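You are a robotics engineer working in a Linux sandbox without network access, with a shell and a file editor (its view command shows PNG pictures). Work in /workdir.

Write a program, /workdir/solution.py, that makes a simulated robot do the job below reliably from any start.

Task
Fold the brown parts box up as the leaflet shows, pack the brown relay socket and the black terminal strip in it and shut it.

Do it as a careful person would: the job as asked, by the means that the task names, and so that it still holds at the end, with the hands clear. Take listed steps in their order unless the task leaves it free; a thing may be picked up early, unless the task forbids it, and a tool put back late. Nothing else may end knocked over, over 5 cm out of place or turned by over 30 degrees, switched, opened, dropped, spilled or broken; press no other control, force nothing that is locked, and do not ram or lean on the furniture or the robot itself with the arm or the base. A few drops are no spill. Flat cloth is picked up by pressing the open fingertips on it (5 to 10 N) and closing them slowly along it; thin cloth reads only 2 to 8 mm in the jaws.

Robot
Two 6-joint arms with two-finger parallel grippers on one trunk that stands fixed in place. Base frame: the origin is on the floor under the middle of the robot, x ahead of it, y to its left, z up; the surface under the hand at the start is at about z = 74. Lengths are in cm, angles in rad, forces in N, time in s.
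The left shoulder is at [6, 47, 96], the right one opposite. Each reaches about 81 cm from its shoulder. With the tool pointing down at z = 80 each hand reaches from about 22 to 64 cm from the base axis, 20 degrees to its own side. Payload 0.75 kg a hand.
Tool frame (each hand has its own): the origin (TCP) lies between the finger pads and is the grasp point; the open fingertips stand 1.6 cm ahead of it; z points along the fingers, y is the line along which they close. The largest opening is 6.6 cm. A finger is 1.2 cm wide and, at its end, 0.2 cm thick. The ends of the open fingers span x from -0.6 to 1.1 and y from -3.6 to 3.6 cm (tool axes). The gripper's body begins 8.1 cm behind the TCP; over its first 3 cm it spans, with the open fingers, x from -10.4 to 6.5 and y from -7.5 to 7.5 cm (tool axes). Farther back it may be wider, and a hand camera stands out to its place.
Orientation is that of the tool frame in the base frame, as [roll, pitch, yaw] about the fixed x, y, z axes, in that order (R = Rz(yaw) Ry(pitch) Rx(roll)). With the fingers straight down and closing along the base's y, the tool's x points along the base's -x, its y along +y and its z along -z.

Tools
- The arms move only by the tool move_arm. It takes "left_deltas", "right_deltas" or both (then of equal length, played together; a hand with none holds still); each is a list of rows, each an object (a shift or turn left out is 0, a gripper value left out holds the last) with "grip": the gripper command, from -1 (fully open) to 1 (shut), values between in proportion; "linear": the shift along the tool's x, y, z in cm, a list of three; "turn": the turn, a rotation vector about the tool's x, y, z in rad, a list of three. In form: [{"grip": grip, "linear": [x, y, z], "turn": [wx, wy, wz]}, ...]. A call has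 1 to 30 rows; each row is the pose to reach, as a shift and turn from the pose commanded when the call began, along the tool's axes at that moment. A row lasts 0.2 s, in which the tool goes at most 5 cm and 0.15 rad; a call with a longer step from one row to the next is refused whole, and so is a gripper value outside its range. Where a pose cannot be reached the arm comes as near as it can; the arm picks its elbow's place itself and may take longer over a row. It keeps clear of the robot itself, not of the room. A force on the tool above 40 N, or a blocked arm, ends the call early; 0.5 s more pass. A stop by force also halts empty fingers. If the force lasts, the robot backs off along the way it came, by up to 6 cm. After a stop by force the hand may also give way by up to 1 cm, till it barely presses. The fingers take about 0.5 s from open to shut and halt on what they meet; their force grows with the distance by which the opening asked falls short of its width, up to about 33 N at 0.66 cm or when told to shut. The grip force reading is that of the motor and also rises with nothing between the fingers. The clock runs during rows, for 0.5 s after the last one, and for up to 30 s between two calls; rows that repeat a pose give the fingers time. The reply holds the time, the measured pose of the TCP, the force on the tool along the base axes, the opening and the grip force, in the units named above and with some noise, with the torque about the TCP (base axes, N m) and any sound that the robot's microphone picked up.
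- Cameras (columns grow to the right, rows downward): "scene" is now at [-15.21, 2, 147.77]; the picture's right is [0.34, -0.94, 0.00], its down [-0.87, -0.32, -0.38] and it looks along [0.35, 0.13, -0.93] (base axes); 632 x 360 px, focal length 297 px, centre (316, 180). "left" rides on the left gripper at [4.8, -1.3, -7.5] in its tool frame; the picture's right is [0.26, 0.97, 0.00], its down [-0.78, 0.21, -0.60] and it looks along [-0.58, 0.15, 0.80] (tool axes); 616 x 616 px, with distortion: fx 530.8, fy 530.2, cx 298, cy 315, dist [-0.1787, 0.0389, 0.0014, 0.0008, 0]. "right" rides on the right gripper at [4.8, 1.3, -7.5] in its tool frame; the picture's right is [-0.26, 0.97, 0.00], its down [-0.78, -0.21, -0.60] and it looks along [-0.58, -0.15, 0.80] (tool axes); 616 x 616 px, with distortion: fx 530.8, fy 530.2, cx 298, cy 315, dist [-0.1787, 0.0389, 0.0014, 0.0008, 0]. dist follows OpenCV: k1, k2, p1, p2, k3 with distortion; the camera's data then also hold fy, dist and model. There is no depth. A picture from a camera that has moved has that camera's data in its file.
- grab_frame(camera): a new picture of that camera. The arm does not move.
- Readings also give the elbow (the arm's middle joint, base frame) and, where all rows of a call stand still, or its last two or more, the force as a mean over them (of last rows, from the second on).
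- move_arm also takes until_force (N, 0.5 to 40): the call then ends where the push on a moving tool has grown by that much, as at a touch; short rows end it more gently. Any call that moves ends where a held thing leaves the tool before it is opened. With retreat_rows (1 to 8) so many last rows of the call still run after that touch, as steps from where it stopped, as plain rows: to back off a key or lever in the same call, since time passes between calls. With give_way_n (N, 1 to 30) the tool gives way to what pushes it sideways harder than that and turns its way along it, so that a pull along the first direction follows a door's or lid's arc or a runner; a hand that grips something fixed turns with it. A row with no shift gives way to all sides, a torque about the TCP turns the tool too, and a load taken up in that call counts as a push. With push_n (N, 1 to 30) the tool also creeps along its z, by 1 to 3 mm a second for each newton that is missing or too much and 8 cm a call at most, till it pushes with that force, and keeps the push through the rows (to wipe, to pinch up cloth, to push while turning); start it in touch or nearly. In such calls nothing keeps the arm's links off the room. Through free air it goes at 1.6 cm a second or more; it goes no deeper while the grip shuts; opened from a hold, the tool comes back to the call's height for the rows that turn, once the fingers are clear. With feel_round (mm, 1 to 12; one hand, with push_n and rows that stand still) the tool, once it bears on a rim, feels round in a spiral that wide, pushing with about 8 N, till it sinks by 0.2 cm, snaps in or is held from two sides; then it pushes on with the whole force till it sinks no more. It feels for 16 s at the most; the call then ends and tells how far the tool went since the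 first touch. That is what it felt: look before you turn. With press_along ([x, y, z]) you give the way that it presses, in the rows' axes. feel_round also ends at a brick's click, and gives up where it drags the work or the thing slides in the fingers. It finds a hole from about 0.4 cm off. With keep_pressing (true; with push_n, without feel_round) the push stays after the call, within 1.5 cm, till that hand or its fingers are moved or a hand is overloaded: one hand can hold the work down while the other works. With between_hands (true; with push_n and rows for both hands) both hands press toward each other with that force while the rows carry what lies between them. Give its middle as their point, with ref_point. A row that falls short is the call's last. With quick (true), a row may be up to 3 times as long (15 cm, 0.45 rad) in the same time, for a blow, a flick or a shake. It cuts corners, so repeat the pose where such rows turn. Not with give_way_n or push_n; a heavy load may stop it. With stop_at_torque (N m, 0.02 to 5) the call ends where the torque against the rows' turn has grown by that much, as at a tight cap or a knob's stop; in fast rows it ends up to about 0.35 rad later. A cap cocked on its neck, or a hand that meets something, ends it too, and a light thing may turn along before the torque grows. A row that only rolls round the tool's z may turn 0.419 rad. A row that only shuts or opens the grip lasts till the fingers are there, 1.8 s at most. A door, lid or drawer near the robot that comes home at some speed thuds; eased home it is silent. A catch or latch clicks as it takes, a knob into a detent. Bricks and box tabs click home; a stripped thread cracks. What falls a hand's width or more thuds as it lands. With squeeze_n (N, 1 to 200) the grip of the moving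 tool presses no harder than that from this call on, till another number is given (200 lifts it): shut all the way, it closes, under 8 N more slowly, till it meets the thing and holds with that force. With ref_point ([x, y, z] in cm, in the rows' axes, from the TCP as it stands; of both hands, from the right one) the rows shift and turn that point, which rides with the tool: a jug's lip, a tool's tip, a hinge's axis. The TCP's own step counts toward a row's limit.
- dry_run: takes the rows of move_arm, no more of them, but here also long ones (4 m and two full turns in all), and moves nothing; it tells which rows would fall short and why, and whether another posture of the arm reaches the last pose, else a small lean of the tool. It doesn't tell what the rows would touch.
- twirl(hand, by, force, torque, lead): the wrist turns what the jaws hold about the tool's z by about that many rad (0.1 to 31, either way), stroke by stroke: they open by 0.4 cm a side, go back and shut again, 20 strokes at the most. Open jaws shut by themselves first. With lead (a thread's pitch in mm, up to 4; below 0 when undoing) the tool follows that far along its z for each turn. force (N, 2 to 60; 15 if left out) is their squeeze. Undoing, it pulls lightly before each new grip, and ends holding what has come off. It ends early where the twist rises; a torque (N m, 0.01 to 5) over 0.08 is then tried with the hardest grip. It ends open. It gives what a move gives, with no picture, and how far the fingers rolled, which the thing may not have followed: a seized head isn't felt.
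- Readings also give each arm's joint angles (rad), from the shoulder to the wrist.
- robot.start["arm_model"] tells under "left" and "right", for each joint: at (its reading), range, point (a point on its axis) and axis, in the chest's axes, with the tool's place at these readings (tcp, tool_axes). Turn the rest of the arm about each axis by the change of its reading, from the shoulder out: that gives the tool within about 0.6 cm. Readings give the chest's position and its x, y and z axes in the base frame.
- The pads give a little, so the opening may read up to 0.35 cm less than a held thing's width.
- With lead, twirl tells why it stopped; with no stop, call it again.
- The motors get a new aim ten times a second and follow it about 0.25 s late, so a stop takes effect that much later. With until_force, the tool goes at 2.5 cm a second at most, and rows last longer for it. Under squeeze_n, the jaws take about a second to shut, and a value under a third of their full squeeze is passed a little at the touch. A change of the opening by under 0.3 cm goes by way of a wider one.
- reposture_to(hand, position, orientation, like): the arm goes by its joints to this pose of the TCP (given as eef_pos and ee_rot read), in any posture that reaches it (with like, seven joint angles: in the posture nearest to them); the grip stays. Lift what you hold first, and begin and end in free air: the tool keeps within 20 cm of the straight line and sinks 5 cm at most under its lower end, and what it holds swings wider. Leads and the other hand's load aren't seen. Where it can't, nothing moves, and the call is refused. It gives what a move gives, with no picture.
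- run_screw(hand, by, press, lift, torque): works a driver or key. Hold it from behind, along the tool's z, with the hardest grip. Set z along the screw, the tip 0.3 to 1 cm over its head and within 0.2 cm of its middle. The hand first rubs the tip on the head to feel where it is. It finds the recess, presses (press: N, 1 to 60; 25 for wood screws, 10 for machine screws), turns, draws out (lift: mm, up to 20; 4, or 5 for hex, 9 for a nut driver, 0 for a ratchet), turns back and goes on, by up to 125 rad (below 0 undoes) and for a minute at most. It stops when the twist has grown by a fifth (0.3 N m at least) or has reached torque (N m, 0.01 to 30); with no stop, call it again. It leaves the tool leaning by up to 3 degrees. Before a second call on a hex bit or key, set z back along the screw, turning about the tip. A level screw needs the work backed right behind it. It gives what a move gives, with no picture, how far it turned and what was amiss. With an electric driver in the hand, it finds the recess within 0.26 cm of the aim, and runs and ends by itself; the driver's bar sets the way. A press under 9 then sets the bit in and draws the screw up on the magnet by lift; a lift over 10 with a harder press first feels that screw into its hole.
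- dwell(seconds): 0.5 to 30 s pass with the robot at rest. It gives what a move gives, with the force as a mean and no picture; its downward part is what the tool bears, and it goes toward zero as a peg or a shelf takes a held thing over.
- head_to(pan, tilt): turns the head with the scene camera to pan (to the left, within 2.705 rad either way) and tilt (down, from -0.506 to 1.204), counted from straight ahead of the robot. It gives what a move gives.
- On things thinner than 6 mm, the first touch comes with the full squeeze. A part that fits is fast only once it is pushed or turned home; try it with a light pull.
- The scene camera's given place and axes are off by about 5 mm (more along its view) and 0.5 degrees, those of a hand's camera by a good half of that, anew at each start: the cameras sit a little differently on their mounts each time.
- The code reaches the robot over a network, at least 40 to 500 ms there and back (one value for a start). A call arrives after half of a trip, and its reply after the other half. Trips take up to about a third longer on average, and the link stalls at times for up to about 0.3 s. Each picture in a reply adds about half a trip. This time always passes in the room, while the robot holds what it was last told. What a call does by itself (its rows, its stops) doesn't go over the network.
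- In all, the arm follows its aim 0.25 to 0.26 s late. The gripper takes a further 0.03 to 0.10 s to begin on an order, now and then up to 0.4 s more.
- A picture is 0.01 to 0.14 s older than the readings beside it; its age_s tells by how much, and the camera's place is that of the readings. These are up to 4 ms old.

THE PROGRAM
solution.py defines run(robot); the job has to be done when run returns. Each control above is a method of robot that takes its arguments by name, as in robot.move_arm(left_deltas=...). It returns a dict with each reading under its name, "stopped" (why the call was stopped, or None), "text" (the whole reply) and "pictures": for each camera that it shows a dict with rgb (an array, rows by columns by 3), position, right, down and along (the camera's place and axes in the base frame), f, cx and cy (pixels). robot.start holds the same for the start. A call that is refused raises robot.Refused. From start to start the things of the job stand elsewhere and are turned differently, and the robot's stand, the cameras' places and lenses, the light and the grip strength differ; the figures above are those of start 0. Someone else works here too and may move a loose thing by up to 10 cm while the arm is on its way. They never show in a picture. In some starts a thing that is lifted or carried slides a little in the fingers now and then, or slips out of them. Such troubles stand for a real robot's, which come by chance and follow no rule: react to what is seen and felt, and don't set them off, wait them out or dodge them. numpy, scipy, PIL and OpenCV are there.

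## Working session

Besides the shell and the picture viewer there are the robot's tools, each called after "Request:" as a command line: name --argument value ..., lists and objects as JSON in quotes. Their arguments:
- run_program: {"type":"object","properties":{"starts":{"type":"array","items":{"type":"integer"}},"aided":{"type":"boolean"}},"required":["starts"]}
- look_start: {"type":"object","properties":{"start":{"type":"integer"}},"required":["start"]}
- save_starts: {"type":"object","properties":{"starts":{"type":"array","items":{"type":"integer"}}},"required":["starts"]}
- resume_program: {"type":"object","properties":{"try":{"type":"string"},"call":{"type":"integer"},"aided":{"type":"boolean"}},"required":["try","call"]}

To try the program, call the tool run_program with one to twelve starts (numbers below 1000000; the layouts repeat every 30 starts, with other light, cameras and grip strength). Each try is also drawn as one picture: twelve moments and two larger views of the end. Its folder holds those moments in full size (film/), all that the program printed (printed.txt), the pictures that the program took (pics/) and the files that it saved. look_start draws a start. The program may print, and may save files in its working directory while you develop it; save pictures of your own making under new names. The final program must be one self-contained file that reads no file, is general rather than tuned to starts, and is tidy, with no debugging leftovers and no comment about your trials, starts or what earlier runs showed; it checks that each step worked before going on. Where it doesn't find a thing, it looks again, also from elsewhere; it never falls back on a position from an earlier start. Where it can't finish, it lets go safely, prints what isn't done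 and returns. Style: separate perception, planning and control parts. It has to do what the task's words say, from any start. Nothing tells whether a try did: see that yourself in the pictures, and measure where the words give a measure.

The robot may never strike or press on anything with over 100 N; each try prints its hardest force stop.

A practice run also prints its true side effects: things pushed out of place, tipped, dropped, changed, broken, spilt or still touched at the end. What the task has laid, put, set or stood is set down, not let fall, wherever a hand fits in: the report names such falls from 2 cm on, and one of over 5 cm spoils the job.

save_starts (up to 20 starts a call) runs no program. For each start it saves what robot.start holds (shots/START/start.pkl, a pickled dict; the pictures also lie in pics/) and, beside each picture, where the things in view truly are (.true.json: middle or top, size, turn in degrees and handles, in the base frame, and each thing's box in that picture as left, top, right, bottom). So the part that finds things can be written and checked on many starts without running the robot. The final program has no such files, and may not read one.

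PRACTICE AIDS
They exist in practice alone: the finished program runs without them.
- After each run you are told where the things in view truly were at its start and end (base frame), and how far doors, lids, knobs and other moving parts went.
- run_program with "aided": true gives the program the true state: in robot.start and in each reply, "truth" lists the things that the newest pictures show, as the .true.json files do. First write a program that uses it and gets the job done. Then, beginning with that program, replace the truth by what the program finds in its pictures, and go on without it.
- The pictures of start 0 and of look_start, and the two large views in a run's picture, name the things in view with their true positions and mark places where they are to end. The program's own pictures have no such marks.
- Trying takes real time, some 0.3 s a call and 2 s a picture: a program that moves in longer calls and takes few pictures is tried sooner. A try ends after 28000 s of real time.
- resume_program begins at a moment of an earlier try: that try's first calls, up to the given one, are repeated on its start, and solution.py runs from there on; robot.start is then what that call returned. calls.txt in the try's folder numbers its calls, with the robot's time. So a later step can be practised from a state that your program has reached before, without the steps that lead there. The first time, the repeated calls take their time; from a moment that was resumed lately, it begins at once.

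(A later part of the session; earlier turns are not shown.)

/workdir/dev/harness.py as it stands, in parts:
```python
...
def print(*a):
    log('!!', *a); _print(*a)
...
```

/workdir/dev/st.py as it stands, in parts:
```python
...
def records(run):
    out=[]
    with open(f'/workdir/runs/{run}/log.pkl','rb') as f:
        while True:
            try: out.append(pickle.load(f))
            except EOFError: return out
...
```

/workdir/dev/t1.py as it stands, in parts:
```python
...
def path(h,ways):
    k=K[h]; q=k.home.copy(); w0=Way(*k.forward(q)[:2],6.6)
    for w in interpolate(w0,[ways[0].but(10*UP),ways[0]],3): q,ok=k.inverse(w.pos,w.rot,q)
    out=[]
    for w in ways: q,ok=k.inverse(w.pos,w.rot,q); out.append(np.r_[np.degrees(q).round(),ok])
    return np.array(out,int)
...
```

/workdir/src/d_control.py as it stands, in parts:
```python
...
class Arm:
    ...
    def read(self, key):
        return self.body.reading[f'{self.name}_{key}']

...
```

```bash
cd /workdir && cat src/b_perception.py
```

```text
# ======================================================================
# Perception
# ======================================================================

def warmth(rgb):
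    return (rgb[..., 0] - rgb[..., 2]) / (rgb[..., 0] + rgb[..., 2] + 20)


def redness(rgb):
    return (rgb[..., 0] - rgb[..., 1]) / (rgb[..., 0] + rgb[..., 1] + 20)


def yellowness(rgb):
    return (rgb[..., 1] - rgb[..., 2]) / (rgb[..., 1] + rgb[..., 2] + 20)


def is_card(rgb):
    return warmth(rgb) > 0.09


def is_table(rgb):
    return redness(rgb) < -0.075


def white_balance(rgb):
    """Gains that give the green table its true colour."""
    rgb = rgb.astype(np.float32)
    table = rgb[(redness(rgb) < -0.08) & (rgb[..., 1] > rgb[..., 2]) & (rgb[..., 1] > 60) & (rgb[..., 1] < 245)]
    if len(table) < 2000:
        return None
    return np.float32([0.728, 1.0, 0.862]) / np.median(table / table[:, 1:2], axis=0)


class View:
    """A picture and the place of its camera. kin and joints are those of the arm that carries it."""

    def __init__(self, camera, picture, gains, kin=None, joints=None):
        self.camera, self.kin, self.joints = camera, kin, joints
        self.rgb = cv2.GaussianBlur(picture['rgb'].astype(np.float32) * gains, (0, 0), 1.0 if kin else 0.5)
        self.focal = np.array([picture['f'], picture.get('fy', picture['f'])])
        self.centre = np.array([picture['cx'], picture['cy']])
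        self.dist = picture.get('dist', np.zeros(5))
        axes = np.column_stack([picture['right'], picture['down'], picture['along']])
        self.reported = self.pos, self.rot = np.array(picture['position'], float), nearest_rot(axes)

    def hide_fingers(self, gap):
        """Blacken the hand's own fingers, which mirror the colours around them."""
        tcp, rot = self.kin.chain(self.joints)[:2]
        for side in (1, -1):
            corners = [(x, side * y, 1.8 - back) for back in (0, 3, 5) for x in (-0.4 - 0.41 * back, 1.0 + 0.26 * back)
                       for y in (gap / 2 - 0.2, gap / 2 + 0.5 + 0.45 * back)]
            cv2.fillConvexPoly(self.rgb, cv2.convexHull(np.int32(self.project(corners @ rot.T + tcp))), (0, 0, 0))

    def correct(self, errors):
        """Place the camera, given how it sits on its mount (6 numbers) and its arm's joint offsets (6)."""
        pos, rot = self.reported
        if self.kin:
            read, true = self.kin.chain(self.joints), self.kin.chain(self.joints + errors[6:])
            spin = true[1] @ read[1].T
            pos, rot = true[0] + spin @ (pos - read[0]), spin @ rot
        self.pos, self.rot = pos + rot @ errors[:3], rot @ exp_rot(errors[3:6])
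        return self

    def project(self, points):
        local = (points - self.pos) @ self.rot
        x, y = np.moveaxis(np.clip(local[..., :2] / np.maximum(local[..., 2:], 0.1), -5, 5), -1, 0)
        k1, k2, p1, p2, _ = self.dist
        r2 = np.minimum(x * x + y * y, 1.5)
        radial = 1 + k1 * r2 + k2 * r2 * r2
        bent = [x * radial + 2 * p1 * x * y + p2 * (r2 + 2 * x * x), y * radial + p1 * (r2 + 2 * y * y) + 2 * p2 * x * y]
        return np.stack(bent, -1) * self.focal + self.centre

    def colours(self, pixels):
        """The picture's colours at these pixels; black outside it."""
        flat = pixels.reshape(len(pixels), -1, 2).astype(np.float32)
        return cv2.remap(self.rgb, flat, None, cv2.INTER_LINEAR).reshape(pixels.shape[:-1] + (3,))


class Outline:
    """The panels' edges in short straight pieces, in flat coordinates."""

    def __init__(self):
        self.names, self.bounds, pieces = list(PANELS), [], []
        for index, name in enumerate(self.names):
            corners = np.array([(u, w, 0.0) for u, w in PANELS[name][3]])
            normals = []
            for a, b in zip(corners, np.roll(corners, -1, axis=0)):
                out = unit(np.cross(b - a, UP))
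                normals.append(out * np.sign(out @ (a - corners.mean(axis=0))))
                count = math.ceil(np.linalg.norm(b - a) / 1.8)
                pieces += [(index, a + (k + 0.5) / count * (b - a), (b - a) / count / 2, normals[-1]) for k in range(count)]
            self.bounds.append((np.array(normals), np.sum(np.array(normals) * corners, axis=1)))
        self.panel, self.middle, self.half, self.out = (np.array(column) for column in zip(*pieces))

    def borne_by(self, crease):
        """The pieces that move with a crease."""
        names = {crease}
        for name, (parent, *_) in PANELS.items():
            if parent in names:
                names.add(name)
        return np.flatnonzero(np.isin(self.panel, [self.names.index(name) for name in names]))

    def frames(self, box):
        frames = box.frames()
        return [np.array([frames[name][k] for name in self.names]) for k in (0, 1)]

    def first_hit(self, frames, eye, points, own):
        """How far each point stands before the first other panel in its line of sight (negative: behind)."""
        rays, nearest, clearance = points - eye, np.full(len(points), np.inf), np.full(len(points), np.inf)
        for index, (rot, shift, (normals, limits)) in enumerate(zip(*frames, self.bounds)):
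            start, local = (eye - shift) @ rot, rays @ rot
            depth = -start[2] / np.where(np.abs(local[:, 2]) < 1e-6, 1e-6, local[:, 2])
            hit = np.all((start + depth[:, None] * local) @ normals.T < limits, axis=1)
            hit &= (depth > 0) & (depth < nearest) & (own != index)
            nearest[hit], clearance[hit] = depth[hit], ((depth - 1) * np.abs(local[:, 2]))[hit]
        return clearance


OUTLINE = Outline()


class Edges:
    """The pieces of outline that a view should show, and what it does show within reach (cm) of each."""

    STEPS = np.arange(-21, 22)

    def __init__(self, view, box, reach, pieces=None):
        self.view = view
        frames = OUTLINE.frames(box)
        pieces = np.arange(len(OUTLINE.panel)) if pieces is None else pieces
        panel = OUTLINE.panel[pieces]
        rot = frames[0][panel]
        point, half, out = (np.einsum('nij,nj->ni', rot, v[pieces]) for v in (OUTLINE.middle, OUTLINE.half, OUTLINE.out))
        point = point + frames[1][panel]
        across = np.cross(half, point - view.pos)
        length = np.linalg.norm(across, axis=1) / np.linalg.norm(point - view.pos, axis=1)
        across *= (np.sign(np.sum(across * out, axis=1)) / np.linalg.norm(across, axis=1))[:, None]
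        beside = OUTLINE.first_hit(frames, view.pos, point + 0.7 * across, panel)
        rim = np.isinf(beside)
        face = CARD / 2 * np.sign(np.sum(across * rot[:, :, 2], axis=1)) * rim
        point = point + face[:, None] * rot[:, :, 2]
        depth = (point - view.pos) @ view.rot[:, 2]
        pixel = view.project(point)
        shown = ((OUTLINE.first_hit(frames, view.pos, point, panel) > -0.25) & (beside > 0.9) & (length > 0.2) & (depth > 4)
                 & np.all((pixel > 0) & (pixel < view.rgb.shape[1::-1]), axis=1))
        self.panel, self.rim, self.length = panel[shown], rim[shown], length[shown]
        self.flat = (OUTLINE.middle[pieces] + face[:, None] * UP)[shown]
        self.grain = depth[shown] / view.focal[0]
        self.found, self.support = np.zeros(shown.sum(), bool), np.zeros(shown.sum())
        self.planes = np.zeros((shown.sum(), 3))
        if shown.any():
            self.search(point[shown], half[shown], across[shown], reach)

    def search(self, point, half, across, reach):
        view, step = self.view, np.maximum(self.grain / 2, reach / 16)
        line = view.project(point[:, None] + np.linspace(-0.8, 0.8, 6)[:, None] * half[:, None])
        way = view.project(point + step[:, None] * across) - view.project(point)
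        rgb = view.colours(line[:, :, None] + self.STEPS[:, None] * way[:, None, None])
        card, table, rgb = is_card(rgb).mean(axis=1) > 0.6, is_table(rgb).mean(axis=1) > 0.8, rgb.mean(axis=1)
        inside, before, after, outside = np.s_[:, :-10], np.s_[:, 3:-7], np.s_[:, 7:-3], np.s_[:, 10:]
        brown, light = rgb[..., 0] - rgb[..., 2], rgb.sum(axis=2)
        behind = table[outside] | (~card[outside] & (rgb[outside][..., 2] > np.maximum(rgb[inside][..., 0], 150)))
        rim = (brown[before] - brown[after]) / (light[inside] + 30) / 0.06 * behind
        seam = np.abs(light[before] - light[after]) / (light[before] + light[after] + 30) / 0.06 * card[outside]
        offset = self.STEPS[5:-5] * step[:, None]
        strength = np.maximum(np.where(self.rim[:, None], rim, seam) * card[inside], 0)
        best = np.argmax(strength * np.exp(-(offset / reach) ** 2), axis=1)[:, None]
        near = np.clip(best + np.arange(-2, 3), 0, offset.shape[1] - 1)
        weight = np.take_along_axis(strength, near, 1) ** 3 + 1e-9
        offset = np.sum(np.take_along_axis(offset, near, 1) * weight, axis=1) / weight.sum(axis=1)
        strength = np.minimum(np.take_along_axis(strength, best, 1)[:, 0], 1)
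        self.found = (strength > 0.45) & (np.abs(offset) < reach) & (self.rim | (reach < 1))
        planes = np.cross(half, point + offset[:, None] * across - view.pos)
        self.planes = planes / np.linalg.norm(planes, axis=1)[:, None] @ view.rot
        against = np.where(self.rim, np.maximum(table[:, 15], 0.5 * card[:, 27]), np.maximum(table[:, 15], 0.3 * card[:, 21]))
        agree = strength * np.exp(-(offset / reach) ** 2) * np.where(self.rim, 1.0, 0.7) * self.found
        self.support = self.length * np.where(self.found, agree, -against)

    def misses(self, frames):
        """How far (cm) each found piece lies from the edge in the picture."""
        panel = self.panel[self.found]
        point = np.einsum('nij,nj->ni', frames[0][panel], self.flat[self.found]) + frames[1][panel]
        return np.sum((point - self.view.pos) @ self.view.rot * self.planes[self.found], axis=1)

    def noise(self):
        return (np.where(self.rim, 0.07, 0.25) + 0.4 * self.grain)[self.found]


def adjust(model, spread, views, reaches):
    """The parameters (and their uncertainty) that lay the outline on the views' edges.

    model(x) returns the box and may move the views' cameras; spread is how far x may lie from zero.
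    """
    x = np.zeros(len(spread))
    for reach in reaches:
        box = model(x)
        edges = [Edges(view, box, reach) for view in views]
        noise = np.concatenate([e.noise() for e in edges])

        def misses(x):
            frames = OUTLINE.frames(model(x))
            return np.concatenate([e.misses(frames) for e in edges])

        miss = misses(x)
        slope = np.column_stack([(misses(x + nudge) - miss) / 0.01 for nudge in np.diag(0.01 * spread)])
        move = np.zeros(len(x))
        for share in (0.7, 0.5, 0.35, 0.25, 0.25):
            weight = 1 / (noise * (1 + ((miss + slope @ move) / (share * reach + noise)) ** 2)) ** 2
            normal = slope.T * weight @ slope + np.eye(len(x))
            move = -np.linalg.solve(normal, slope.T @ (weight * miss) + x / spread)
        x = x + move * spread
    return x, spread * np.sqrt(np.diag(np.linalg.inv(normal)))


def agreement(box, views):
    """The share of the outline in sight that the views bear out, and its length (cm)."""
    support = np.concatenate([Edges(view, box, 0.6).support for view in views])
    length = 2 * np.abs(support).sum()
    return 2 * support.clip(0).sum() / (length + 1e-6), length


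def sweep(box, views, ranges):
    """The box with some creases set to the angles, within their ranges, that the views bear out best."""
    pieces = np.unique(np.concatenate([OUTLINE.borne_by(name) for name in ranges]))
    grid = np.meshgrid(*[np.arange(low, high + 0.1, step) for low, high, step in ranges.values()])
    trials = [box.folded(dict(zip(ranges, angles))) for angles in np.reshape(grid, (len(ranges), -1)).T]
    return max(trials, key=lambda trial: sum(Edges(view, trial, 0.5, pieces).support.sum() for view in views))


def fit(box, views, play):
    """The box moved and bent a little to match the views; play: crease -> how far it may be off."""
    def model(x):
        folds = {name: box.folds[name] + change for name, change in zip(play, x[3:])}
        return box.placed(box.x + x[0], box.y + x[1], box.heading + x[2]).folded(folds)

    return model(adjust(model, np.array([1.0, 1.0, 4.0, *play.values()]), views, (1.6, 0.8, 0.5, 0.4))[0])


class Map:
    """A square of a level, as a view shows it."""

    def __init__(self, view, centre, half, scale, z):
        self.view, self.centre, self.scale, self.z = view, np.array(centre[:2], float), scale, z
        self.steps = np.arange(-int(half * scale), int(half * scale) + 1) / scale
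        self.x, self.y = np.meshgrid(centre[0] + self.steps, centre[1] + self.steps, indexing='ij')
        self.rgb = view.colours(view.project(np.stack([self.x, self.y, np.full_like(self.x, z)], -1)))

    def cover(self, bodies):
        """The cells that these convex bodies (each a set of corners) hide from the camera."""
        mask = np.zeros(self.x.shape, np.uint8)
        for corners in bodies:
            rays = corners - self.view.pos
            shadow = (self.view.pos + rays * (self.z - self.view.pos[2]) / rays[:, 2:])[:, :2]
            cells = (shadow - self.centre - self.steps[0])[:, ::-1] * self.scale
            cv2.fillConvexPoly(mask, cv2.convexHull(np.int32(cells * 16)), 1, shift=4)
        return mask

    def spread(self, mask, by):
        """A mask grown (or shrunk) by so many cm."""
        disc = cv2.getStructuringElement(cv2.MORPH_ELLIPSE, (2 * round(abs(by) * self.scale) + 1,) * 2)
        return cv2.dilate(mask, disc) if by > 0 else cv2.erode(mask, disc)

    def close(self, mask, by):
        return self.spread(self.spread(mask, by), -by)

    def match(self, evidence, bodies, reach, fringe):
        """The best score of bodies shifted by up to reach (cm), with evidence under them and none around; the shift."""
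        shape = cv2.GaussianBlur(np.float32(self.cover(bodies)), (0, 0), 0.7)
        cut = int(reach * self.scale)
        pattern = (shape - 0.5 * (self.spread(shape, fringe) - shape))[cut:-cut, cut:-cut]
        scores = cv2.matchTemplate(evidence, pattern, cv2.TM_CCORR) / self.scale ** 2
        return scores.max(), (np.array(np.unravel_index(np.argmax(scores), scores.shape)) - cut) / self.scale


def locate(box, view, reach, headings):
    """The box at the place within reach (cm), and the heading, where it covers most brown and least green."""
    table = Map(view, box.origin, reach + 45, 1.5, TABLE)
    brown = np.float32(is_card(table.rgb)) - 1.5 * np.float32(is_table(table.rgb))
    matches = [(*table.match(brown, box.placed(box.x, box.y, h).corners(), reach, 2), h) for h in headings]
    _, shift, heading = max(matches, key=lambda match: match[0])
    return box.placed(box.x + shift[0], box.y + shift[1], heading)


def track(box, views, doubts):
    """The box as the views show it, or None. The first view is the head's.

    Each doubt gives ranges (low, high, step) for creases that may have changed; the others keep their angles.
    """
    doubtful = [name for ranges in doubts for name in ranges]
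    play = {name: 3.0 for name, angle in box.folds.items() if abs(angle) > 3} | dict.fromkeys(doubtful, 5.0)

    def refine(box):
        box = fit(box, views, {})
        for ranges in doubts:
            box = sweep(box, views, ranges)
        return fit(box, views, play)

    found = refine(box)
    if agreement(found, views[:1])[0] < 0.88:
        other = refine(locate(box, views[0], 14, box.heading + np.arange(-44, 45, 4)))
        found = max(found, other, key=lambda b: sum(Edges(view, b, 0.6).support.sum() for view in views))
    share, length = agreement(found, views)
    if share < 0.7 or length < 25:
        return None
    return box.placed(found.x, found.y, found.heading).folded({name: found.folds[name] for name in doubtful})


class Surroundings:
    """The order board and the table's near edge, from a view of the head with the arms out of the way."""

    def __init__(self, view, box):
        table = Map(view, (45, -5), 50, 2, TABLE + 0.5)
        pale = np.uint8((warmth(table.rgb) > 0.06) & (table.rgb[..., 1] > 60))
        pale[table.spread(table.cover(box.corners()), 1) > 0] = 0
        pale = cv2.morphologyEx(pale, cv2.MORPH_OPEN, np.ones((3, 3), np.uint8)) > 0
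        self.board = np.column_stack([table.x[pale], table.y[pale]])
        green = is_table(table.rgb) & (table.rgb[..., 1] > 0.55 * np.median(table.rgb[is_table(table.rgb), 1]))
        starts = table.x[np.argmax(green, axis=0), 0]
        free = ~table.cover(box.corners())[np.argmax(green, axis=0) - 2, np.arange(len(starts))].astype(bool)
        lanes = free & green.any(axis=0) & (np.abs(table.y[0] + 22) < 32)
        self.edge = float(np.median(starts[lanes]))

    def room(self, low, high):
        """The y up to which the table is free between two values of x."""
        x, y = self.board.T
        return float(y[(x > low) & (x < high) & (y > -10)].min(initial=np.inf))


def find_parts(view, centre, half, scale):
    """The colourless things of a part's size that stand free on the table, the board or the card."""
    height = 1.4
    ground = Map(view, centre, half, scale, TABLE + 1 + height / 2)
    colour = cv2.GaussianBlur(np.ptp(ground.rgb, axis=2), (0, 0), 0.1 * scale)
    around = ground.close(colour, 3.5)
    plain = np.uint8((colour < 0.6 * around) & (yellowness(ground.rgb) < 0.11) & ~is_table(ground.rgb))
    count, labels = cv2.connectedComponents(ground.spread(ground.spread(ground.close(plain, 0.4), -0.6), 0.6))
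    light = np.log(ground.rgb[..., 1] + 30)
    slope = cv2.Sobel(light, cv2.CV_32F, 0, 1) + 1j * cv2.Sobel(light, cv2.CV_32F, 1, 0)
    parts = []
    for label in range(1, count):
        blob = np.uint8(labels == label)
        if not 7 < blob.sum() / scale ** 2 < 50:
            continue
        near = ground.spread(blob, 0.4) > 0
        ring = ground.rgb[(ground.spread(blob, 1.4) > 0) & ~near]
        if np.mean((is_table(ring) | (warmth(ring) > 0.06)) & (ring[:, 1] > 40)) < 0.85:
            continue
        heading = np.degrees(np.angle(np.sum((slope ** 4 / (np.abs(slope) ** 2 + 1e-6))[near]))) / 4
        axes = turn(UP, heading)[:2, :2]
        low, high = np.percentile(np.column_stack([ground.x[blob > 0], ground.y[blob > 0]]) @ axes, (4, 96), axis=0)
        ray = np.r_[axes @ (low + high) / 2, ground.z] - view.pos
        level = TABLE + (0 if np.mean(is_table(ring)) > 0.75 else 1)
        middle = view.pos + ray * (level + height / 2 - view.pos[2]) / ray[2]
        size = (high - low) / 0.92 - 0.6 * height * np.abs(ray[:2] @ axes / ray[2])
        parts.append(Part(middle, level, heading + 90 * (size[1] > size[0]), np.sort(size)[::-1]))
    return parts


def is_there(view, part):
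    """Whether a close view still shows something colourless in the middle of the part's place."""
    spots = np.reshape(np.meshgrid(*[np.linspace(-0.25, 0.25, 7) * size for size in part.size], [1.0]), (3, -1)).T
    rgb = view.colours(view.project(spots @ turn(UP, part.heading).T + part.foot))
    rgb = rgb[rgb.sum(axis=1) > 0]
    return len(rgb) < 10 or np.mean((yellowness(rgb) < 0.11) & ~is_table(rgb)) > 0.5


class Eyes:
    """The three cameras, with what is known of their errors."""

    SPREAD = {'scene': np.r_[0.5, 0.5, 0.9, np.radians([0.5] * 3)],
              'left': np.r_[[0.25] * 3, np.radians([0.3] * 3 + [2.5] * 6)],
              'right': np.r_[[0.25] * 3, np.radians([0.3] * 3 + [2.5] * 6)]}

    def __init__(self):
        self.errors = {camera: np.zeros(len(spread)) for camera, spread in self.SPREAD.items()}
        self.gains = {}

    def view(self, camera, picture, kin=None, joints=None, gap=None):
        if self.gains.get(camera) is None:
            self.gains[camera] = white_balance(picture['rgb'])
        gains = np.ones(3, np.float32) if self.gains[camera] is None else self.gains[camera]
        view = View(camera, picture, gains, kin, joints)
        if kin:
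            view.hide_fingers(gap)
        return view.correct(self.errors[camera])

    def calibrate(self, box, views):
        """Find the cameras' and the joints' errors from views of the flat blank; returns its place."""
        spread = np.concatenate([[1.5, 1.5, 2.0], *self.SPREAD.values()])
        cuts = 3 + np.cumsum([0] + [len(s) for s in self.SPREAD.values()])

        def model(x):
            self.errors = {camera: x[a:b] for camera, a, b in zip(self.SPREAD, cuts, cuts[1:])}
            for view in views:
                view.correct(self.errors[view.camera])
            return box.placed(box.x + x[0], box.y + x[1], box.heading + x[2])

        return model(adjust(model, spread, views, (5.0, 3.5, 2.0, 1.0, 0.5, 0.3, 0.3))[0])
```

```bash
cd /workdir && cat src/a_base.py; cat dev/harness.py dev/probe.py dev/st.py dev/mk.py; ls runs/054_start21 runs/054_start21/pics | head -80
```

```text
import math
import re
from functools import partial

import cv2
import numpy as np
from scipy.spatial.transform import Rotation

# ======================================================================
# Geometry (cm, N, s; angles of folds and leans in degrees)
# ======================================================================

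UP = np.array([0.0, 0.0, 1.0])
NONE = np.zeros(3)
TABLE = 74.0
CARD = 0.3
OPEN = 6.6


def unit(v):
    v = np.asarray(v, float)
    return v / np.linalg.norm(v)


def sin(deg):
    return math.sin(math.radians(deg))


def cos(deg):
    return math.cos(math.radians(deg))


def wrap(deg, period=360.0):
    return (deg + period / 2) % period - period / 2


def rodrigues(axis, rad):
    x, y, z = axis
    c, s = math.cos(rad), math.sin(rad)
    k = 1 - c
    return np.array([[c + x * x * k, x * y * k - z * s, x * z * k + y * s],
                     [y * x * k + z * s, c + y * y * k, y * z * k - x * s],
                     [z * x * k - y * s, z * y * k + x * s, c + z * z * k]])


def turn(axis, deg):
    return rodrigues(axis, math.radians(deg))


def exp_rot(v):
    angle = math.sqrt(v[0] ** 2 + v[1] ** 2 + v[2] ** 2)
    return rodrigues(np.asarray(v) / angle, angle) if angle > 1e-14 else np.eye(3)


def log_rot(rot):
    return Rotation.from_matrix(rot).as_rotvec()


def nearest_rot(matrix):
    u, _, v = np.linalg.svd(matrix)
    return u @ v


def upright(x_axis):
    """Tool orientation with the fingers straight down and the tool's x along x_axis."""
    x = unit([x_axis[0], x_axis[1], 0.0])
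    return np.column_stack([x, np.cross(-UP, x), -UP])


def leaned(rot, toward, deg):
    """rot with the gripper's body leaned by deg toward a horizontal direction."""
    return turn(unit(np.cross(UP, toward)), deg) @ rot


def _panels():
    """The blank: name -> (parent, point on the crease, outward direction, outline).

    Its frame lies in the middle of the base: u points to the front wall, w = z x u.
    """
    def strip(u0, w0, u1, w1):
        return [(u0, -w0), (u1, -w1), (u1, w1), (u0, w0)]

    panels = {
        'base': (None, None, None, strip(-7.7, 9.15, 7.65, 9.15)),
        'front': ('base', (7.65, 0), (1, 0), strip(7.65, 9.25, 13.15, 9.25)),
        'top': ('front', (13.15, 0), (1, 0), strip(13.15, 9.1, 13.8, 9.0)),
        'inner': ('top', (13.8, 0), (1, 0), strip(13.8, 8.88, 19.25, 8.62)),
        'back': ('base', (-7.7, 0), (-1, 0), strip(-7.7, 9.25, -13.2, 9.25)),
        'lid': ('back', (-13.2, 0), (-1, 0), strip(-13.2, 8.6, -27.4, 8.6)),
        'flap': ('lid', (-27.4, 0), (-1, 0), strip(-27.4, 8.3, -32.15, 7.05)),
    }
    ear = [(7.3, 9.5), (13.33, 9.5), (13.33, 13.5), (11.3, 14.48), (7.3, 14.48)]
    wing = [(-13.68, 8.6), (-14.27, 10.12), (-15.3, 11.3), (-16.9, 12.46), (-18.92, 13.41),
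            (-24.95, 13.42), (-26.8, 8.6)]
    for s in (1, -1):
        panels['side', s] = ('base', (0, 9.15 * s), (0, s),
                             [(-7.3, 9.15 * s), (7.3, 9.15 * s), (7.3, 14.68 * s), (-7.3, 14.68 * s)])
        panels['wing', s] = ('lid', (0, 8.6 * s), (0, s), [(u, w * s) for u, w in wing])
        for e in (1, -1):
            panels['ear', s, e] = (('side', s), (7.3 * e, 0), (e, 0), [(u * e, w * s) for u, w in ear])
    return panels


PANELS = _panels()
NEAR, FAR = 1, -1      # sign of w
FRONT, BACK = 1, -1    # sign of u


class Box:
    """Where the box lies and how far each crease is folded."""

    def __init__(self, x, y, heading, folds=None):
        self.x, self.y, self.heading = float(x), float(y), float(heading)
        self.folds = dict(folds) if folds else {name: 0.0 for name in PANELS if name != 'base'}
        self.rot = turn(UP, self.heading)
        self.U, self.W = self.rot[:, 0], self.rot[:, 1]
        self.origin = np.array([self.x, self.y, TABLE])

    def placed(self, x, y, heading):
        return Box(x, y, heading, self.folds)

    def folded(self, folds):
        return Box(self.x, self.y, self.heading, {**self.folds, **folds})

    def at(self, u, w, z):
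        return self.origin + self.rot @ np.array([u, w, z], float)

    def frames(self):
        """For each panel (rot, shift) from flat coordinates (z = 0 in mid card) to the base frame."""
        frames = {'base': (self.rot, self.origin + CARD / 2 * UP)}
        for name, (parent, point, out, _) in PANELS.items():
            if parent:
                rot, shift = frames[parent]
                fold = turn((out[1], -out[0], 0), self.folds[name])
                pivot = np.array([point[0], point[1], 0.0])
                frames[name] = (rot @ fold, shift + rot @ (pivot - fold @ pivot))
        return frames

    def point(self, panel, u, w, z=0.0):
        rot, shift = self.frames()[panel]
        return rot @ np.array([u, w, z], float) + shift

    def holds(self, point):
        u, w, _ = (point - self.origin) @ self.rot
        return abs(u) < 7.5 and abs(w) < 9

    def corners(self):
        return [np.array([(u, w, 0) for u, w in PANELS[name][3]]) @ rot.T + shift
                for name, (rot, shift) in self.frames().items()]


class Part:
    """A part that stands on a level; its size is along its heading and across it."""

    def __init__(self, centre, level, heading, size):
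        self.foot, self.heading, self.size = np.array([centre[0], centre[1], level], float), heading, size


JOINTS = [0, 1, 3, 4, 5, 6]


class Kinematics:
    """An arm's chain, in terms of its joint readings; offsets say how far the true angles differ."""

    def __init__(self, model, offsets=0.0):
        chest = np.array([0, 0, 96.0])
        self.model = model
        self.home = np.array(model['at'])[JOINTS] - offsets
        self.limits = np.array(model['range'])[JOINTS]
        self.points = np.array(model['point'])[JOINTS] + chest
        self.axes = np.array([unit(model['axis'][j]) for j in JOINTS])
        self.tcp = np.array(model['tcp']) + chest
        self.tool = nearest_rot(np.array(model['tool_axes']).T)
        self.shoulder = self.points[1]

    def chain(self, q):
        """TCP, tool orientation, and the joints' axes and places."""
        rot, shift, axes, points = np.eye(3), np.zeros(3), [], []
        for axis, point, angle in zip(self.axes, self.points, q - self.home):
            axes.append(rot @ axis)
            points.append(rot @ point + shift)
            step = rodrigues(axis, angle)
            shift = shift + rot @ (point - step @ point)
            rot = rot @ step
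        return rot @ self.tcp + shift, rot @ self.tool, np.array(axes), np.array(points)

    def forward(self, q):
        pos, rot, axes, points = self.chain(q)
        return pos, rot, np.vstack([np.cross(axes, pos - points).T, axes.T])

    def weight(self, q):
        """The torque (N m) of the arm's own weight at each joint."""
        tcp, _, axes, points = self.chain(q)
        torque = np.zeros(6)
        for last, mass, middle in ((1, 0.8, (points[1] + points[2]) / 2), (2, 0.9, (points[2] + points[4]) / 2),
                                   (5, 0.9, 0.6 * points[4] + 0.4 * tcp)):
            torque[:last + 1] += 0.098 * mass * np.sum(np.cross(middle - points, -UP) * axes, axis=1)[:last + 1]
        return torque

    def inverse(self, pos, rot, q):
        """Joint angles near q for a pose, and whether they reach it."""
        q = np.array(q, float)
        weight = np.array([1, 1, 1, 20, 20, 20.0])
        for _ in range(40):
            p, r, jac = self.forward(q)
            error = np.r_[pos - p, log_rot(rot @ r.T)] * weight
            if np.linalg.norm(error) < 2e-3:
                break
            jac = jac * weight[:, None]
            step = np.linalg.solve(jac.T @ jac + 0.3 * np.eye(6), jac.T @ error)
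            q = np.clip(q + step * min(1, 0.4 / np.abs(step).max()), *self.limits.T)
        return q, np.linalg.norm(error) < 0.05 and q[2] > 0.15

    def posture(self, pos, rot):
        """The plainest joint angles for a pose (wrist least twisted), or None if it is out of reach."""
        reach = pos - 20 * rot[:, 2] - self.shoulder
        rest = self.tcp - self.shoulder
        swing = math.atan2(reach[1], reach[0]) - math.atan2(rest[1], rest[0])
        found = []
        for twist, roll in ((0, 0), (0, 2.2), (0, -2.2), (1.3, -1.3), (-1.3, 1.3)):
            q, reached = self.inverse(pos, rot, [self.home[0] + swing * self.axes[0][2], 0.6, 1.7, twist, 0.7, roll])
            if reached:
                found.append(q)
                if abs(q[3]) < 1.6 and abs(q[5]) < 2.7:
                    break
        return min(found, key=lambda q: abs(q[3]) + 3 * max(0, abs(q[5]) - 2.7), default=None)


class Trouble(Exception):
    """A step did not go as it should."""


class Way:
    """A waypoint: TCP pose, opening, and the force that the fingertips are to exert there."""

    def __init__(self, pos, rot, gap, force=NONE):
        self.pos, self.rot, self.gap, self.force = np.asarray(pos, float), rot, gap, force

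    def but(self, shift=NONE, gap=None, force=None):
        return Way(self.pos + shift, self.rot, self.gap if gap is None else gap,
                   self.force if force is None else force)

    def tip(self, toward=None):
        return self.pos + tip_offset(self.rot, self.gap, toward)

    def turned(self, pivot, rot):
        return Way(pivot + rot @ (self.pos - pivot), rot @ self.rot, self.gap, self.force)


def tip_offset(rot, gap, toward=None):
    """From the TCP to the tip of the finger on the side `toward` (None: midway between the tips)."""
    side = 0.0 if toward is None else np.sign(rot[:, 1] @ toward)
    return rot @ np.array([0.27, side * gap / 2, 1.6])


def tip_at(point, rot, gap, toward=None, force=NONE):
    return Way(point - tip_offset(rot, gap, toward), rot, gap, force)


def distance(a, b):
    """The shift (cm) and the turn (rad) between two waypoints."""
    return np.linalg.norm(b.pos - a.pos), np.linalg.norm(log_rot(a.rot.T @ b.rot))


def between(a, b, count):
    """count even steps from waypoint a to b."""
    spin = log_rot(a.rot.T @ b.rot)
    return [Way(a.pos + t * (b.pos - a.pos), a.rot @ exp_rot(t * spin), a.gap + t * (b.gap - a.gap),
                a.force + t * (b.force - a.force)) for t in np.arange(1, count + 1) / count]


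def interpolate(start, ways, step):
    rows = []
    for way in ways:
        shift, spin = distance(start, way)
        need = max(shift / step, spin / 0.125, abs(way.gap - start.gap) / 2.2, np.linalg.norm(way.force - start.force) / 10)
        rows += between(start, way, max(1, math.ceil(need - 1e-6)))
        start = way
    return rows


# ---------------- development harness (not part of the final program) ----------------
import pickle, base64, io, sys
np.set_printoptions(precision=2, suppress=True, linewidth=200)
FAKE = False; RESUME = None; LAST = 99; LOG = []; QUIET = True
TN = {'right side': ('side', 1), 'left side': ('side', -1), 'right front ear': ('ear', 1, 1), 'left front ear': ('ear', -1, 1),
      'right back ear': ('ear', 1, -1), 'left back ear': ('ear', -1, -1), 'front wall': 'front', 'wall top': 'top', 'inner wall': 'inner',
      'back wall': 'back', 'lid': 'lid', 'right lid wing': ('wing', 1), 'left lid wing': ('wing', -1), 'lid flap': 'flap'}
def short(k):
    return k[:2] if isinstance(k, str) else k[0][0] + 'NF'[k[1] < 0] + ('fb'[k[2] < 0] if len(k) > 2 else '')
def log(*a):
    with open('log.txt', 'a') as f: f.write(' '.join(map(str, a)) + '\n')
_print = print
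def print(*a):
    log('!!', *a); _print(*a)
def where():
    f = sys._getframe(); names = []
    while f:
        if f.f_code.co_name in vars(Job) and f.f_code.co_name not in ('work', 'look', 'observe', '__init__') and isinstance(f.f_locals.get('self'), Job): names.append(f'{f.f_code.co_name}')
        f = f.f_back
    return '<'.join(names[:2])
class Spy:
    def __init__(s, robot):
        s.r = robot; s.start = robot.start; s.n = 0; s.T = {}; s.Refused = robot.Refused; s.t = 0; s.take(robot.start); s.fresh = {}
    def take(s, r):
        t = r.get('truth'); t = t['things'] if isinstance(t, dict) else t or []
        s.fresh = {x['name']: x for x in t}; s.T.update(s.fresh)
    def __getattr__(s, name):
        f = getattr(s.r, name)
        def call(**kw):
            try: r = f(**kw)
            except s.Refused as e: log('REFUSED', name, e); raise
            s.n += 1; s.t = r.get('t', s.t)
            if name == 'grab_frame': s.take(r)
            else:
                s.last = r
                extra = [l for l in r['text'].split('\n') if l and not l.startswith(('t:', 'left_', 'right_', 'chest', 'head', 'truth')) and 'joints allow' not in l]
                extra = [l for l in extra if 'stops so far' not in l or 'stopped' in l]
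                if extra and name in ('move_arm', 'reposture_to'): log(f'  >>[{s.n}]', where(), ' | '.join(extra)[:250])
            return r
        return call
    def true_box(s):
        if 'brown parts box' not in s.T: return None
        t = s.T['brown parts box']; b = Box(t['centre'][0], t['centre'][1], wrap(t['yaw'] - 90))
        for n, x in s.T.items():
            if n[16:] in TN: b.folds[TN[n[16:]]] = x['now']
        return b
def state(b): return (b.x, b.y, b.heading, b.folds) if b else None
def tell(job, tag, keys=()):
    spy = job.body.robot; t = spy.true_box(); b = job.box
    if b is None: return
    if t is None: return log(f'#{spy.n} t{spy.t:.0f} {tag} ({b.x:.1f},{b.y:.1f},{b.heading:.0f})', ' '.join(f'{short(k)}={b.folds[k]:.0f}' for k in keys))
    keys = list(dict.fromkeys([*keys, *[k for k in b.folds if abs(b.folds[k] - t.folds[k]) > 8]])); tilt = spy.T['brown parts box']['tilt']
    log(f'#{spy.n} t{spy.t:.0f} {tag} ({t.x:.1f}{b.x - t.x:+.2f},{t.y:.1f}{b.y - t.y:+.2f},{t.heading:.0f}{wrap(b.heading - t.heading):+.1f}' + (f',tilt{tilt}' if tilt else '') + ')',
        ' '.join(f'{short(k)}{t.folds[k]:.0f}{b.folds[k] - t.folds[k]:+.0f}' for k in keys))
_observe, _look, _play = Job.observe, Job.look, Body.play
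def observe(self, *doubts, hand=None):
    if FAKE: return
    before = state(self.box)
    try: _observe(self, *doubts, hand=hand)
    finally:
        tell(self, where() + ('+' + hand.name[0] if hand else ''), [k for d in doubts for k in d])
        keep(dict(kind='observe', n=self.body.robot.n, where=where(), before=before, after=state(self.box), doubts=doubts, hand=hand and hand.name))
def keep(item):
    with open('log.pkl', 'ab') as f: pickle.dump(item, f)
def look(self, camera):
    v = _look(self, camera); spy = self.body.robot
    keep(dict(kind='look', n=spy.n, where=where(), cam=camera, joints=v.joints, gap=v.kin and getattr(self.body, camera).read('finger_gap'), errors=self.eyes.errors, gains=self.eyes.gains,
              box=state(self.box), true=state(spy.true_box()), T={k: x for k, x in spy.T.items() if not k.startswith('brown parts box ')}))
    return v
def play(self, rows, **options):
    try: _play(self, rows, **options)
    finally:
        if not FAKE:
            for arm in rows:
                m = arm.measured()
                with open('moves.txt', 'a') as f: f.write(f"{self.robot.n} {where()} {arm.name[0]} tip{m.tip().round(1)} e{(m.pos - arm.way.pos).round(2)} r{np.degrees(log_rot(m.rot @ arm.way.rot.T)).round(1)} F{arm.read('wrist_force')} g{m.gap} f{arm.read('finger_force')}\n")
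Job.observe, Job.look, Body.play = observe, look, play
_find = find_parts
def find_parts(view, *a):
    ps = _find(view, *a); T = JOB.body.robot.T; out = []
    for p in ps:
        k = min([k for k in T if 'socket' in k or 'strip' in k], key=lambda k: np.linalg.norm(p.foot[:2] - T[k]['centre'][:2]), default=None)
        d = p.foot[:2] - T[k]['centre'][:2] if k else np.array([99, 99])
        out.append(f"{k[6:9]}{d.round(1)}h{wrap(p.heading - T[k]['yaw'], 90):.0f}z{p.foot[2]:.0f}s{p.size.round(1)}" if np.linalg.norm(d) < 3 else f'?{p.foot.round(0)}')
    log(f'  parts#{JOB.body.robot.n}', view.camera, *out)
    return ps
_there = is_there
def is_there(view, part):
    spots = np.reshape(np.meshgrid(*[np.linspace(-0.25, 0.25, 7) * size for size in part.size], [1.0]), (3, -1)).T
    rgb = view.colours(view.project(spots @ turn(UP, part.heading).T + part.foot)); rgb = rgb[rgb.sum(axis=1) > 0]
    log(f'  there#{JOB.body.robot.n}', len(rgb), np.mean((yellowness(rgb) < 0.11) & ~is_table(rgb)).round(2)); return _there(view, part)
def dump_state(job):
    class P(pickle.Pickler):
        def reducer_override(s, o):
            if isinstance(o, type) and globals().get(o.__name__) is o and o.__module__ == Box.__module__: return eval, (o.__name__,)
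            return NotImplemented
    f = io.BytesIO(); P(f).dump(job); return f.getvalue()
def save_state(job, index, what):
    spy = job.body.robot; job.body.robot = None; rd = job.body.reading
    job.body.reading = {k: v for k, v in rd.items() if k not in ('pictures', 'truth')}
    st = dump_state(job); job.body.robot = spy; job.body.reading = rd
    if not FAKE: pickle.dump((st, index, spy.n, spy.T), open(f'state_{index}.pkl', 'wb'))
    log(f'== {index} {what} call {spy.n} t{spy.t:.0f}')
def load_state(robot):
    class U(pickle.Unpickler):
        def find_class(s, m, n):
            return (lambda name: globals()[name]) if n == 'eval' else super().find_class(m, n)
    st, index, n, T = pickle.loads(base64.b64decode(RESUME))
    job = U(io.BytesIO(st)).load(); spy = Spy(robot); spy.T = T; spy.n = n; spy.last = job.body.reading; job.body.robot = spy
    return job, index
def run(robot):
    global JOB
    JOB, first = load_state(robot) if RESUME else (Job(Spy(robot)), 0)
    steps = JOB.steps()
    for index, step in list(enumerate(steps))[first:]:
        save_state(JOB, index, step[0])
        if index > LAST: return
        try: JOB.work(*step)
        except Trouble:
            JOB.withdraw(); print('Not done from', index, step[0]); return
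        if index == 1 and not FAKE:
            for c, e in JOB.eyes.errors.items(): log('  ', c, e[:3], np.degrees(e[3:6]), np.degrees(e[6:]))
            tell(JOB, 'calibrated'); log('  ', vars(JOB.places))
    print('DONE')

PROBE = globals().get('PROBE', ('shut',))
_play2 = Body.play
def play2(self, rows, **options):
    try: _play2(self, rows, **options)
    finally:
        if where().split('<')[0] in PROBE:
            self.robot.grab_frame(camera='scene'); t = self.robot.true_box(); arm = list(rows)[-1]; m = arm.measured()
            log(f'   probe#{self.robot.n} {arm.name[0]} e{(m.pos - arm.way.pos).round(1)} F{arm.read("wrist_force")} ({t.x:.1f},{t.y:.1f},{t.heading:.0f},t{self.robot.T["brown parts box"]["tilt"]})', *[f'{short(k)}{t.folds[k]:.0f}' for k in ('back', 'lid', 'flap', ('wing', 1), ('wing', -1), ('side', 1), ('side', -1), ('ear', 1, -1), ('ear', -1, -1))])
Body.play = play2
# load a saved job state offline:  from st import *; job=ls('051_start9',5)
import pickle,base64,io,sys,glob,json,os
import numpy as np
_src=''.join(open(f).read() for f in sorted(glob.glob('/workdir/src/*.py')))+open('/workdir/dev/harness.py').read()
exec(_src,globals()); print=_print
def ls(run,i):
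    global RESUME
    RESUME=base64.b64encode(open(f'/workdir/runs/{run}/state_{i}.pkl','rb').read())
    class R: start={}; Refused=Exception
    return load_state(R())[0]
def records(run):
    out=[]
    with open(f'/workdir/runs/{run}/log.pkl','rb') as f:
        while True:
            try: out.append(pickle.load(f))
            except EOFError: return out
def picture(run,n,cam):
    from PIL import Image
    f=glob.glob(f'/workdir/runs/{run}/pics/*{n:03d}_{cam}.png')[0]; j=json.load(open(f[:-4]+'.json')); return j,np.array(Image.open(f).convert('RGB'))
def view_of(run,rec,job):
    "rebuild the View of a 'look' record"
    from PIL import Image
    fs=sorted(glob.glob(f'/workdir/runs/{run}/pics/*_{rec["cam"]}.png')); f=[x for x in fs if int(os.path.basename(x).split('_')[0])==rec['n']][0]
    pic=json.load(open(f[:-4]+'.json')); pic['rgb']=np.array(Image.open(f).convert('RGB'))
    e=Eyes(); e.errors=rec['errors']; e.gains=rec['gains']
    if rec['cam']=='scene': return e.view('scene',pic)
    return e.view(rec['cam'],pic,getattr(job,rec['cam']).nominal,rec['joints'],rec['gap'])
def montage(ims,n=3,tags=None):
    ims=[np.ascontiguousarray(np.clip(i,0,255).astype(np.uint8)) for i in ims]
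    for im,t in zip(ims,tags or []): cv2.putText(im,str(t),(4,16),0,0.5,(255,0,0),1)
    while len(ims)%n: ims.append(ims[0]*0)
    cv2.imwrite('/workdir/tmp/s.png',np.vstack([np.hstack(ims[i:i+n]) for i in range(0,len(ims),n)])[...,::-1])
# build solution.py: mk.py [final] [last=N] [resume=RUN:step] [extra.py]
import sys,glob,base64,pickle
A=sys.argv[1:]; fs=sorted(glob.glob('/workdir/src/*.py'))+([] if 'final' in A else ['/workdir/dev/harness.py'])+[a for a in A if a.endswith('.py')]
s=''.join(open(f).read() for f in fs)
for a in A:
    if a.startswith('last='): s+=f'\nLAST={a[5:]}\n'
    if a.startswith('resume='):
        run,stage=a[7:].split(':'); d=glob.glob(f'/workdir/runs/{run}*')[0]; raw=open(f'{d}/state_{stage}.pkl','rb').read()
        s+=f'\nRESUME={base64.b64encode(raw)!r}\n'; print('resume',d.split('/')[-1],'call',pickle.loads(raw)[2])
open('/workdir/solution.py','w').write(s); compile(s,'solution.py','exec')
runs/054_start21:
calls.txt
film
film.png
log.pkl
log.txt
moves.txt
pics
printed.txt
solution.py
state_0.pkl
state_1.pkl
state_10.pkl
state_11.pkl
state_12.pkl
state_2.pkl
state_3.pkl
state_4.pkl
state_5.pkl
state_6.pkl
state_7.pkl
state_8.pkl
state_9.pkl

runs/054_start21/pics:
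000_left.json
000_left.png
000_right.json
000_right.png
000_scene.json
000_scene.png
006_scene.json
006_scene.png
009_scene.json
009_scene.png
020_scene.json
020_scene.png
022_scene.json
022_scene.png
024_scene.json
024_scene.png
026_scene.json
026_scene.png
029_right.json
029_right.png
031_right.json
031_right.png
034_right.json
034_right.png
036_right.json
036_right.png
039_right.json
039_right.png
041_right.json
041_right.png
044_right.json
044_right.png
046_right.json
046_right.png
051_left.json
051_left.png
053_left.json
053_left.png
056_left.json
056_left.png
058_left.json
058_left.png
061_left.json
061_left.png
063_left.json
063_left.png
066_left.json
066_left.png
069_scene.json
069_scene.png
072_scene.json
072_scene.png
073_right.json
073_right.png
084_scene.json
```

```bash
cd /workdir && ls runs/054_start21/pics | grep png | tail -32 | tr '\n' ' '; echo; sed -n '/== 12/,$p' runs/054_start21/log.txt | cut -c1-220; cat tmp/q4.py; python3 - <<'E'
import sys; sys.path.insert(0,'/workdir/dev')
from st import *
print([(r['n'],r['cam']) for r in records('054_start21') if r['kind']=='look'][-32:])
E
```

```text
310_left.png 316_scene.png 318_scene.png 319_scene.png 321_left.png 323_left.png 325_left.png 331_scene.png 333_scene.png 334_scene.png 336_left.png 338_left.png 340_left.png 346_scene.png 348_scene.png 349_scene.png 351_left.png 353_left.png 355_left.png 361_scene.png 363_scene.png 364_scene.png 366_left.png 368_left.png 370_left.png 376_scene.png 378_scene.png 379_scene.png 381_left.png 383_left.png 385_left.png 391_scene.png 
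== 12 packing a part call 270 t632
#273 t638 loose_parts<pack (35.2+0.35,-9.9+0.05,89-1.0) li30-8 fl53+18
  parts#274 scene rel[0.1 0. ]h3z75s[5.1 4.5] ter[-0.   0.1]h-1z75s[4.9 3.1]
  parts#276 left rel[0.5 0.1]h1z75s[5.2 4.3]
  there#278 49 0.04
!! packing a part: the part has been moved
#284 t656 review (35.2+0.37,-9.9+0.05,89-0.9) ba28+5 li30-8 fl53+22
#286 t658 loose_parts<pack (35.2+0.36,-9.9+0.06,89-0.9) fl53+22
  parts#287 scene ?[49. 17. 75.]
  parts#289 left ?[44.  9. 75.] rel[0.4 0.1]h1z75s[5.3 4.6]
  parts#291 left rel[0.3 0.1]h1z75s[5.2 4.8] ter[0.5 2.6]h-38z75s[7.8 7.5] ?[52.  9. 75.]
  parts#293 left ?[43.  9. 75.] rel[0.4 0.1]h-0z75s[5.2 4.4]
!! packing a part: no part is in sight
#299 t675 review (35.2+0.34,-9.9+0.06,89-0.9) ba28+6 li30-9 fl53+22
#301 t678 loose_parts<pack (35.2+0.35,-9.9+0.05,89-1.0) li30-9 fl53+22
  parts#302 scene ?[49. 17. 75.]
  parts#304 left ?[44.  9. 75.] rel[0.4 0.1]h1z75s[5.2 4.6]
  parts#306 left rel[0.3 0.1]h1z75s[5.2 4.8] ter[0.5 2.6]h-39z75s[8.  7.4] ?[52.  9. 75.]
  parts#308 left ?[43.  9. 75.] rel[0.4 0.1]h-0z75s[5.2 4.4]
!! packing a part: no part is in sight
#314 t695 review (35.2+0.34,-9.9+0.05,89-1.0) ba28+6 li30-9 fl53+22
#316 t697 loose_parts<pack (35.2+0.35,-9.9+0.06,89-1.0) li30-9 fl53+22
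  parts#317 scene ?[49. 17. 75.]
  parts#319 left ?[44.  9. 75.] rel[0.4 0.1]h1z75s[5.3 4.6]
  parts#321 left rel[0.3 0.1]h1z75s[5.2 4.8] ter[0.7 2.6]h-38z75s[8.1 7.4] ?[52.  9. 75.]
  parts#323 left ?[43.  9. 75.] rel[0.4 0.1]h-0z75s[5.2 4.3]
!! packing a part: no part is in sight
#329 t714 review (35.2+0.35,-9.9+0.05,89-1.0) ba28+6 li30-10 fl53+22
#331 t716 loose_parts<pack (35.2+0.35,-9.9+0.06,89-1.0) li30-10 fl53+22
  parts#332 scene ?[49. 17. 75.]
  parts#334 left ?[44.  9. 75.] rel[0.4 0.1]h1z75s[5.3 4.6]
  parts#336 left rel[0.3 0.1]h1z75s[5.2 4.8] ter[0.8 2.6]h-39z75s[8.2 7.4] ?[53.  9. 75.]
  parts#338 left ?[43.  9. 75.] rel[0.4 0.1]h-0z75s[5.2 4.3]
!! packing a part: no part is in sight
#344 t734 review (35.2+0.34,-9.9+0.04,89-1.0) ba28+6 li30-9 fl53+22
#346 t736 loose_parts<pack (35.2+0.35,-9.9+0.05,89-1.0) li30-9 fl53+22
  parts#347 scene ?[49. 17. 75.]
  parts#349 left ?[44.  9. 75.] rel[0.4 0.1]h1z75s[5.3 4.6]
  parts#351 left rel[0.3 0.1]h1z75s[5.2 4.8] ter[0.6 2.7]h-37z75s[8.  7.5] ?[52.  9. 75.]
  parts#353 left ?[43.  9. 75.] rel[0.4 0.1]h-0z75s[5.1 4.3]
!! packing a part: no part is in sight
#359 t753 review (35.2+0.34,-9.9+0.04,89-1.0) ba28+6 li30-9 fl53+22
!! Not done from 12 packing a part
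import sys; sys.path.insert(0,'/workdir/dev')
from st import *
run='054_start21'; job=ls(run,12); ims=[];tags=[]
for r in records(run):
    if r['kind']=='look' and r['n'] in (276,278,287,289,291,293):
        v=view_of(run,r,job); m=Map(v,(48,16),11,12,75.7); ims.append(m.rgb[::-1,::-1]); tags.append(r['n'])
montage(ims,3,tags)
[(278, 'left'), (284, 'scene'), (286, 'scene'), (287, 'scene'), (289, 'left'), (291, 'left'), (293, 'left'), (299, 'scene'), (301, 'scene'), (302, 'scene'), (304, 'left'), (306, 'left'), (308, 'left'), (314, 'scene'), (316, 'scene'), (317, 'scene'), (319, 'left'), (321, 'left'), (323, 'left'), (329, 'scene'), (331, 'scene'), (332, 'scene'), (334, 'left'), (336, 'left'), (338, 'left'), (344, 'scene'), (346, 'scene'), (347, 'scene'), (349, 'left'), (351, 'left'), (353, 'left'), (359, 'scene')]
```

```bash
cd /workdir && python3 - <<'E'
s=open('dev/st.py').read()
a=s.index("    fs=sorted(glob.glob(f'/workdir/runs/{run}/pics/*_{rec"); b=s.index("    pic=json.load")
s=s[:a]+'''    fs=sorted(glob.glob(f'/workdir/runs/{run}/pics/*_{rec["cam"]}.png'),key=lambda x:int(os.path.basename(x).split('_')[0]))
    ns=[r['n'] for r in records(run) if r['kind']=='look' and r['cam']==rec['cam']]; f=fs[len(fs)-len(ns)+ns.index(rec['n'])]
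'''+s[b:]
open('dev/st.py','w').write(s)
E
python3 tmp/q4.py
```

```text
(no output)
```

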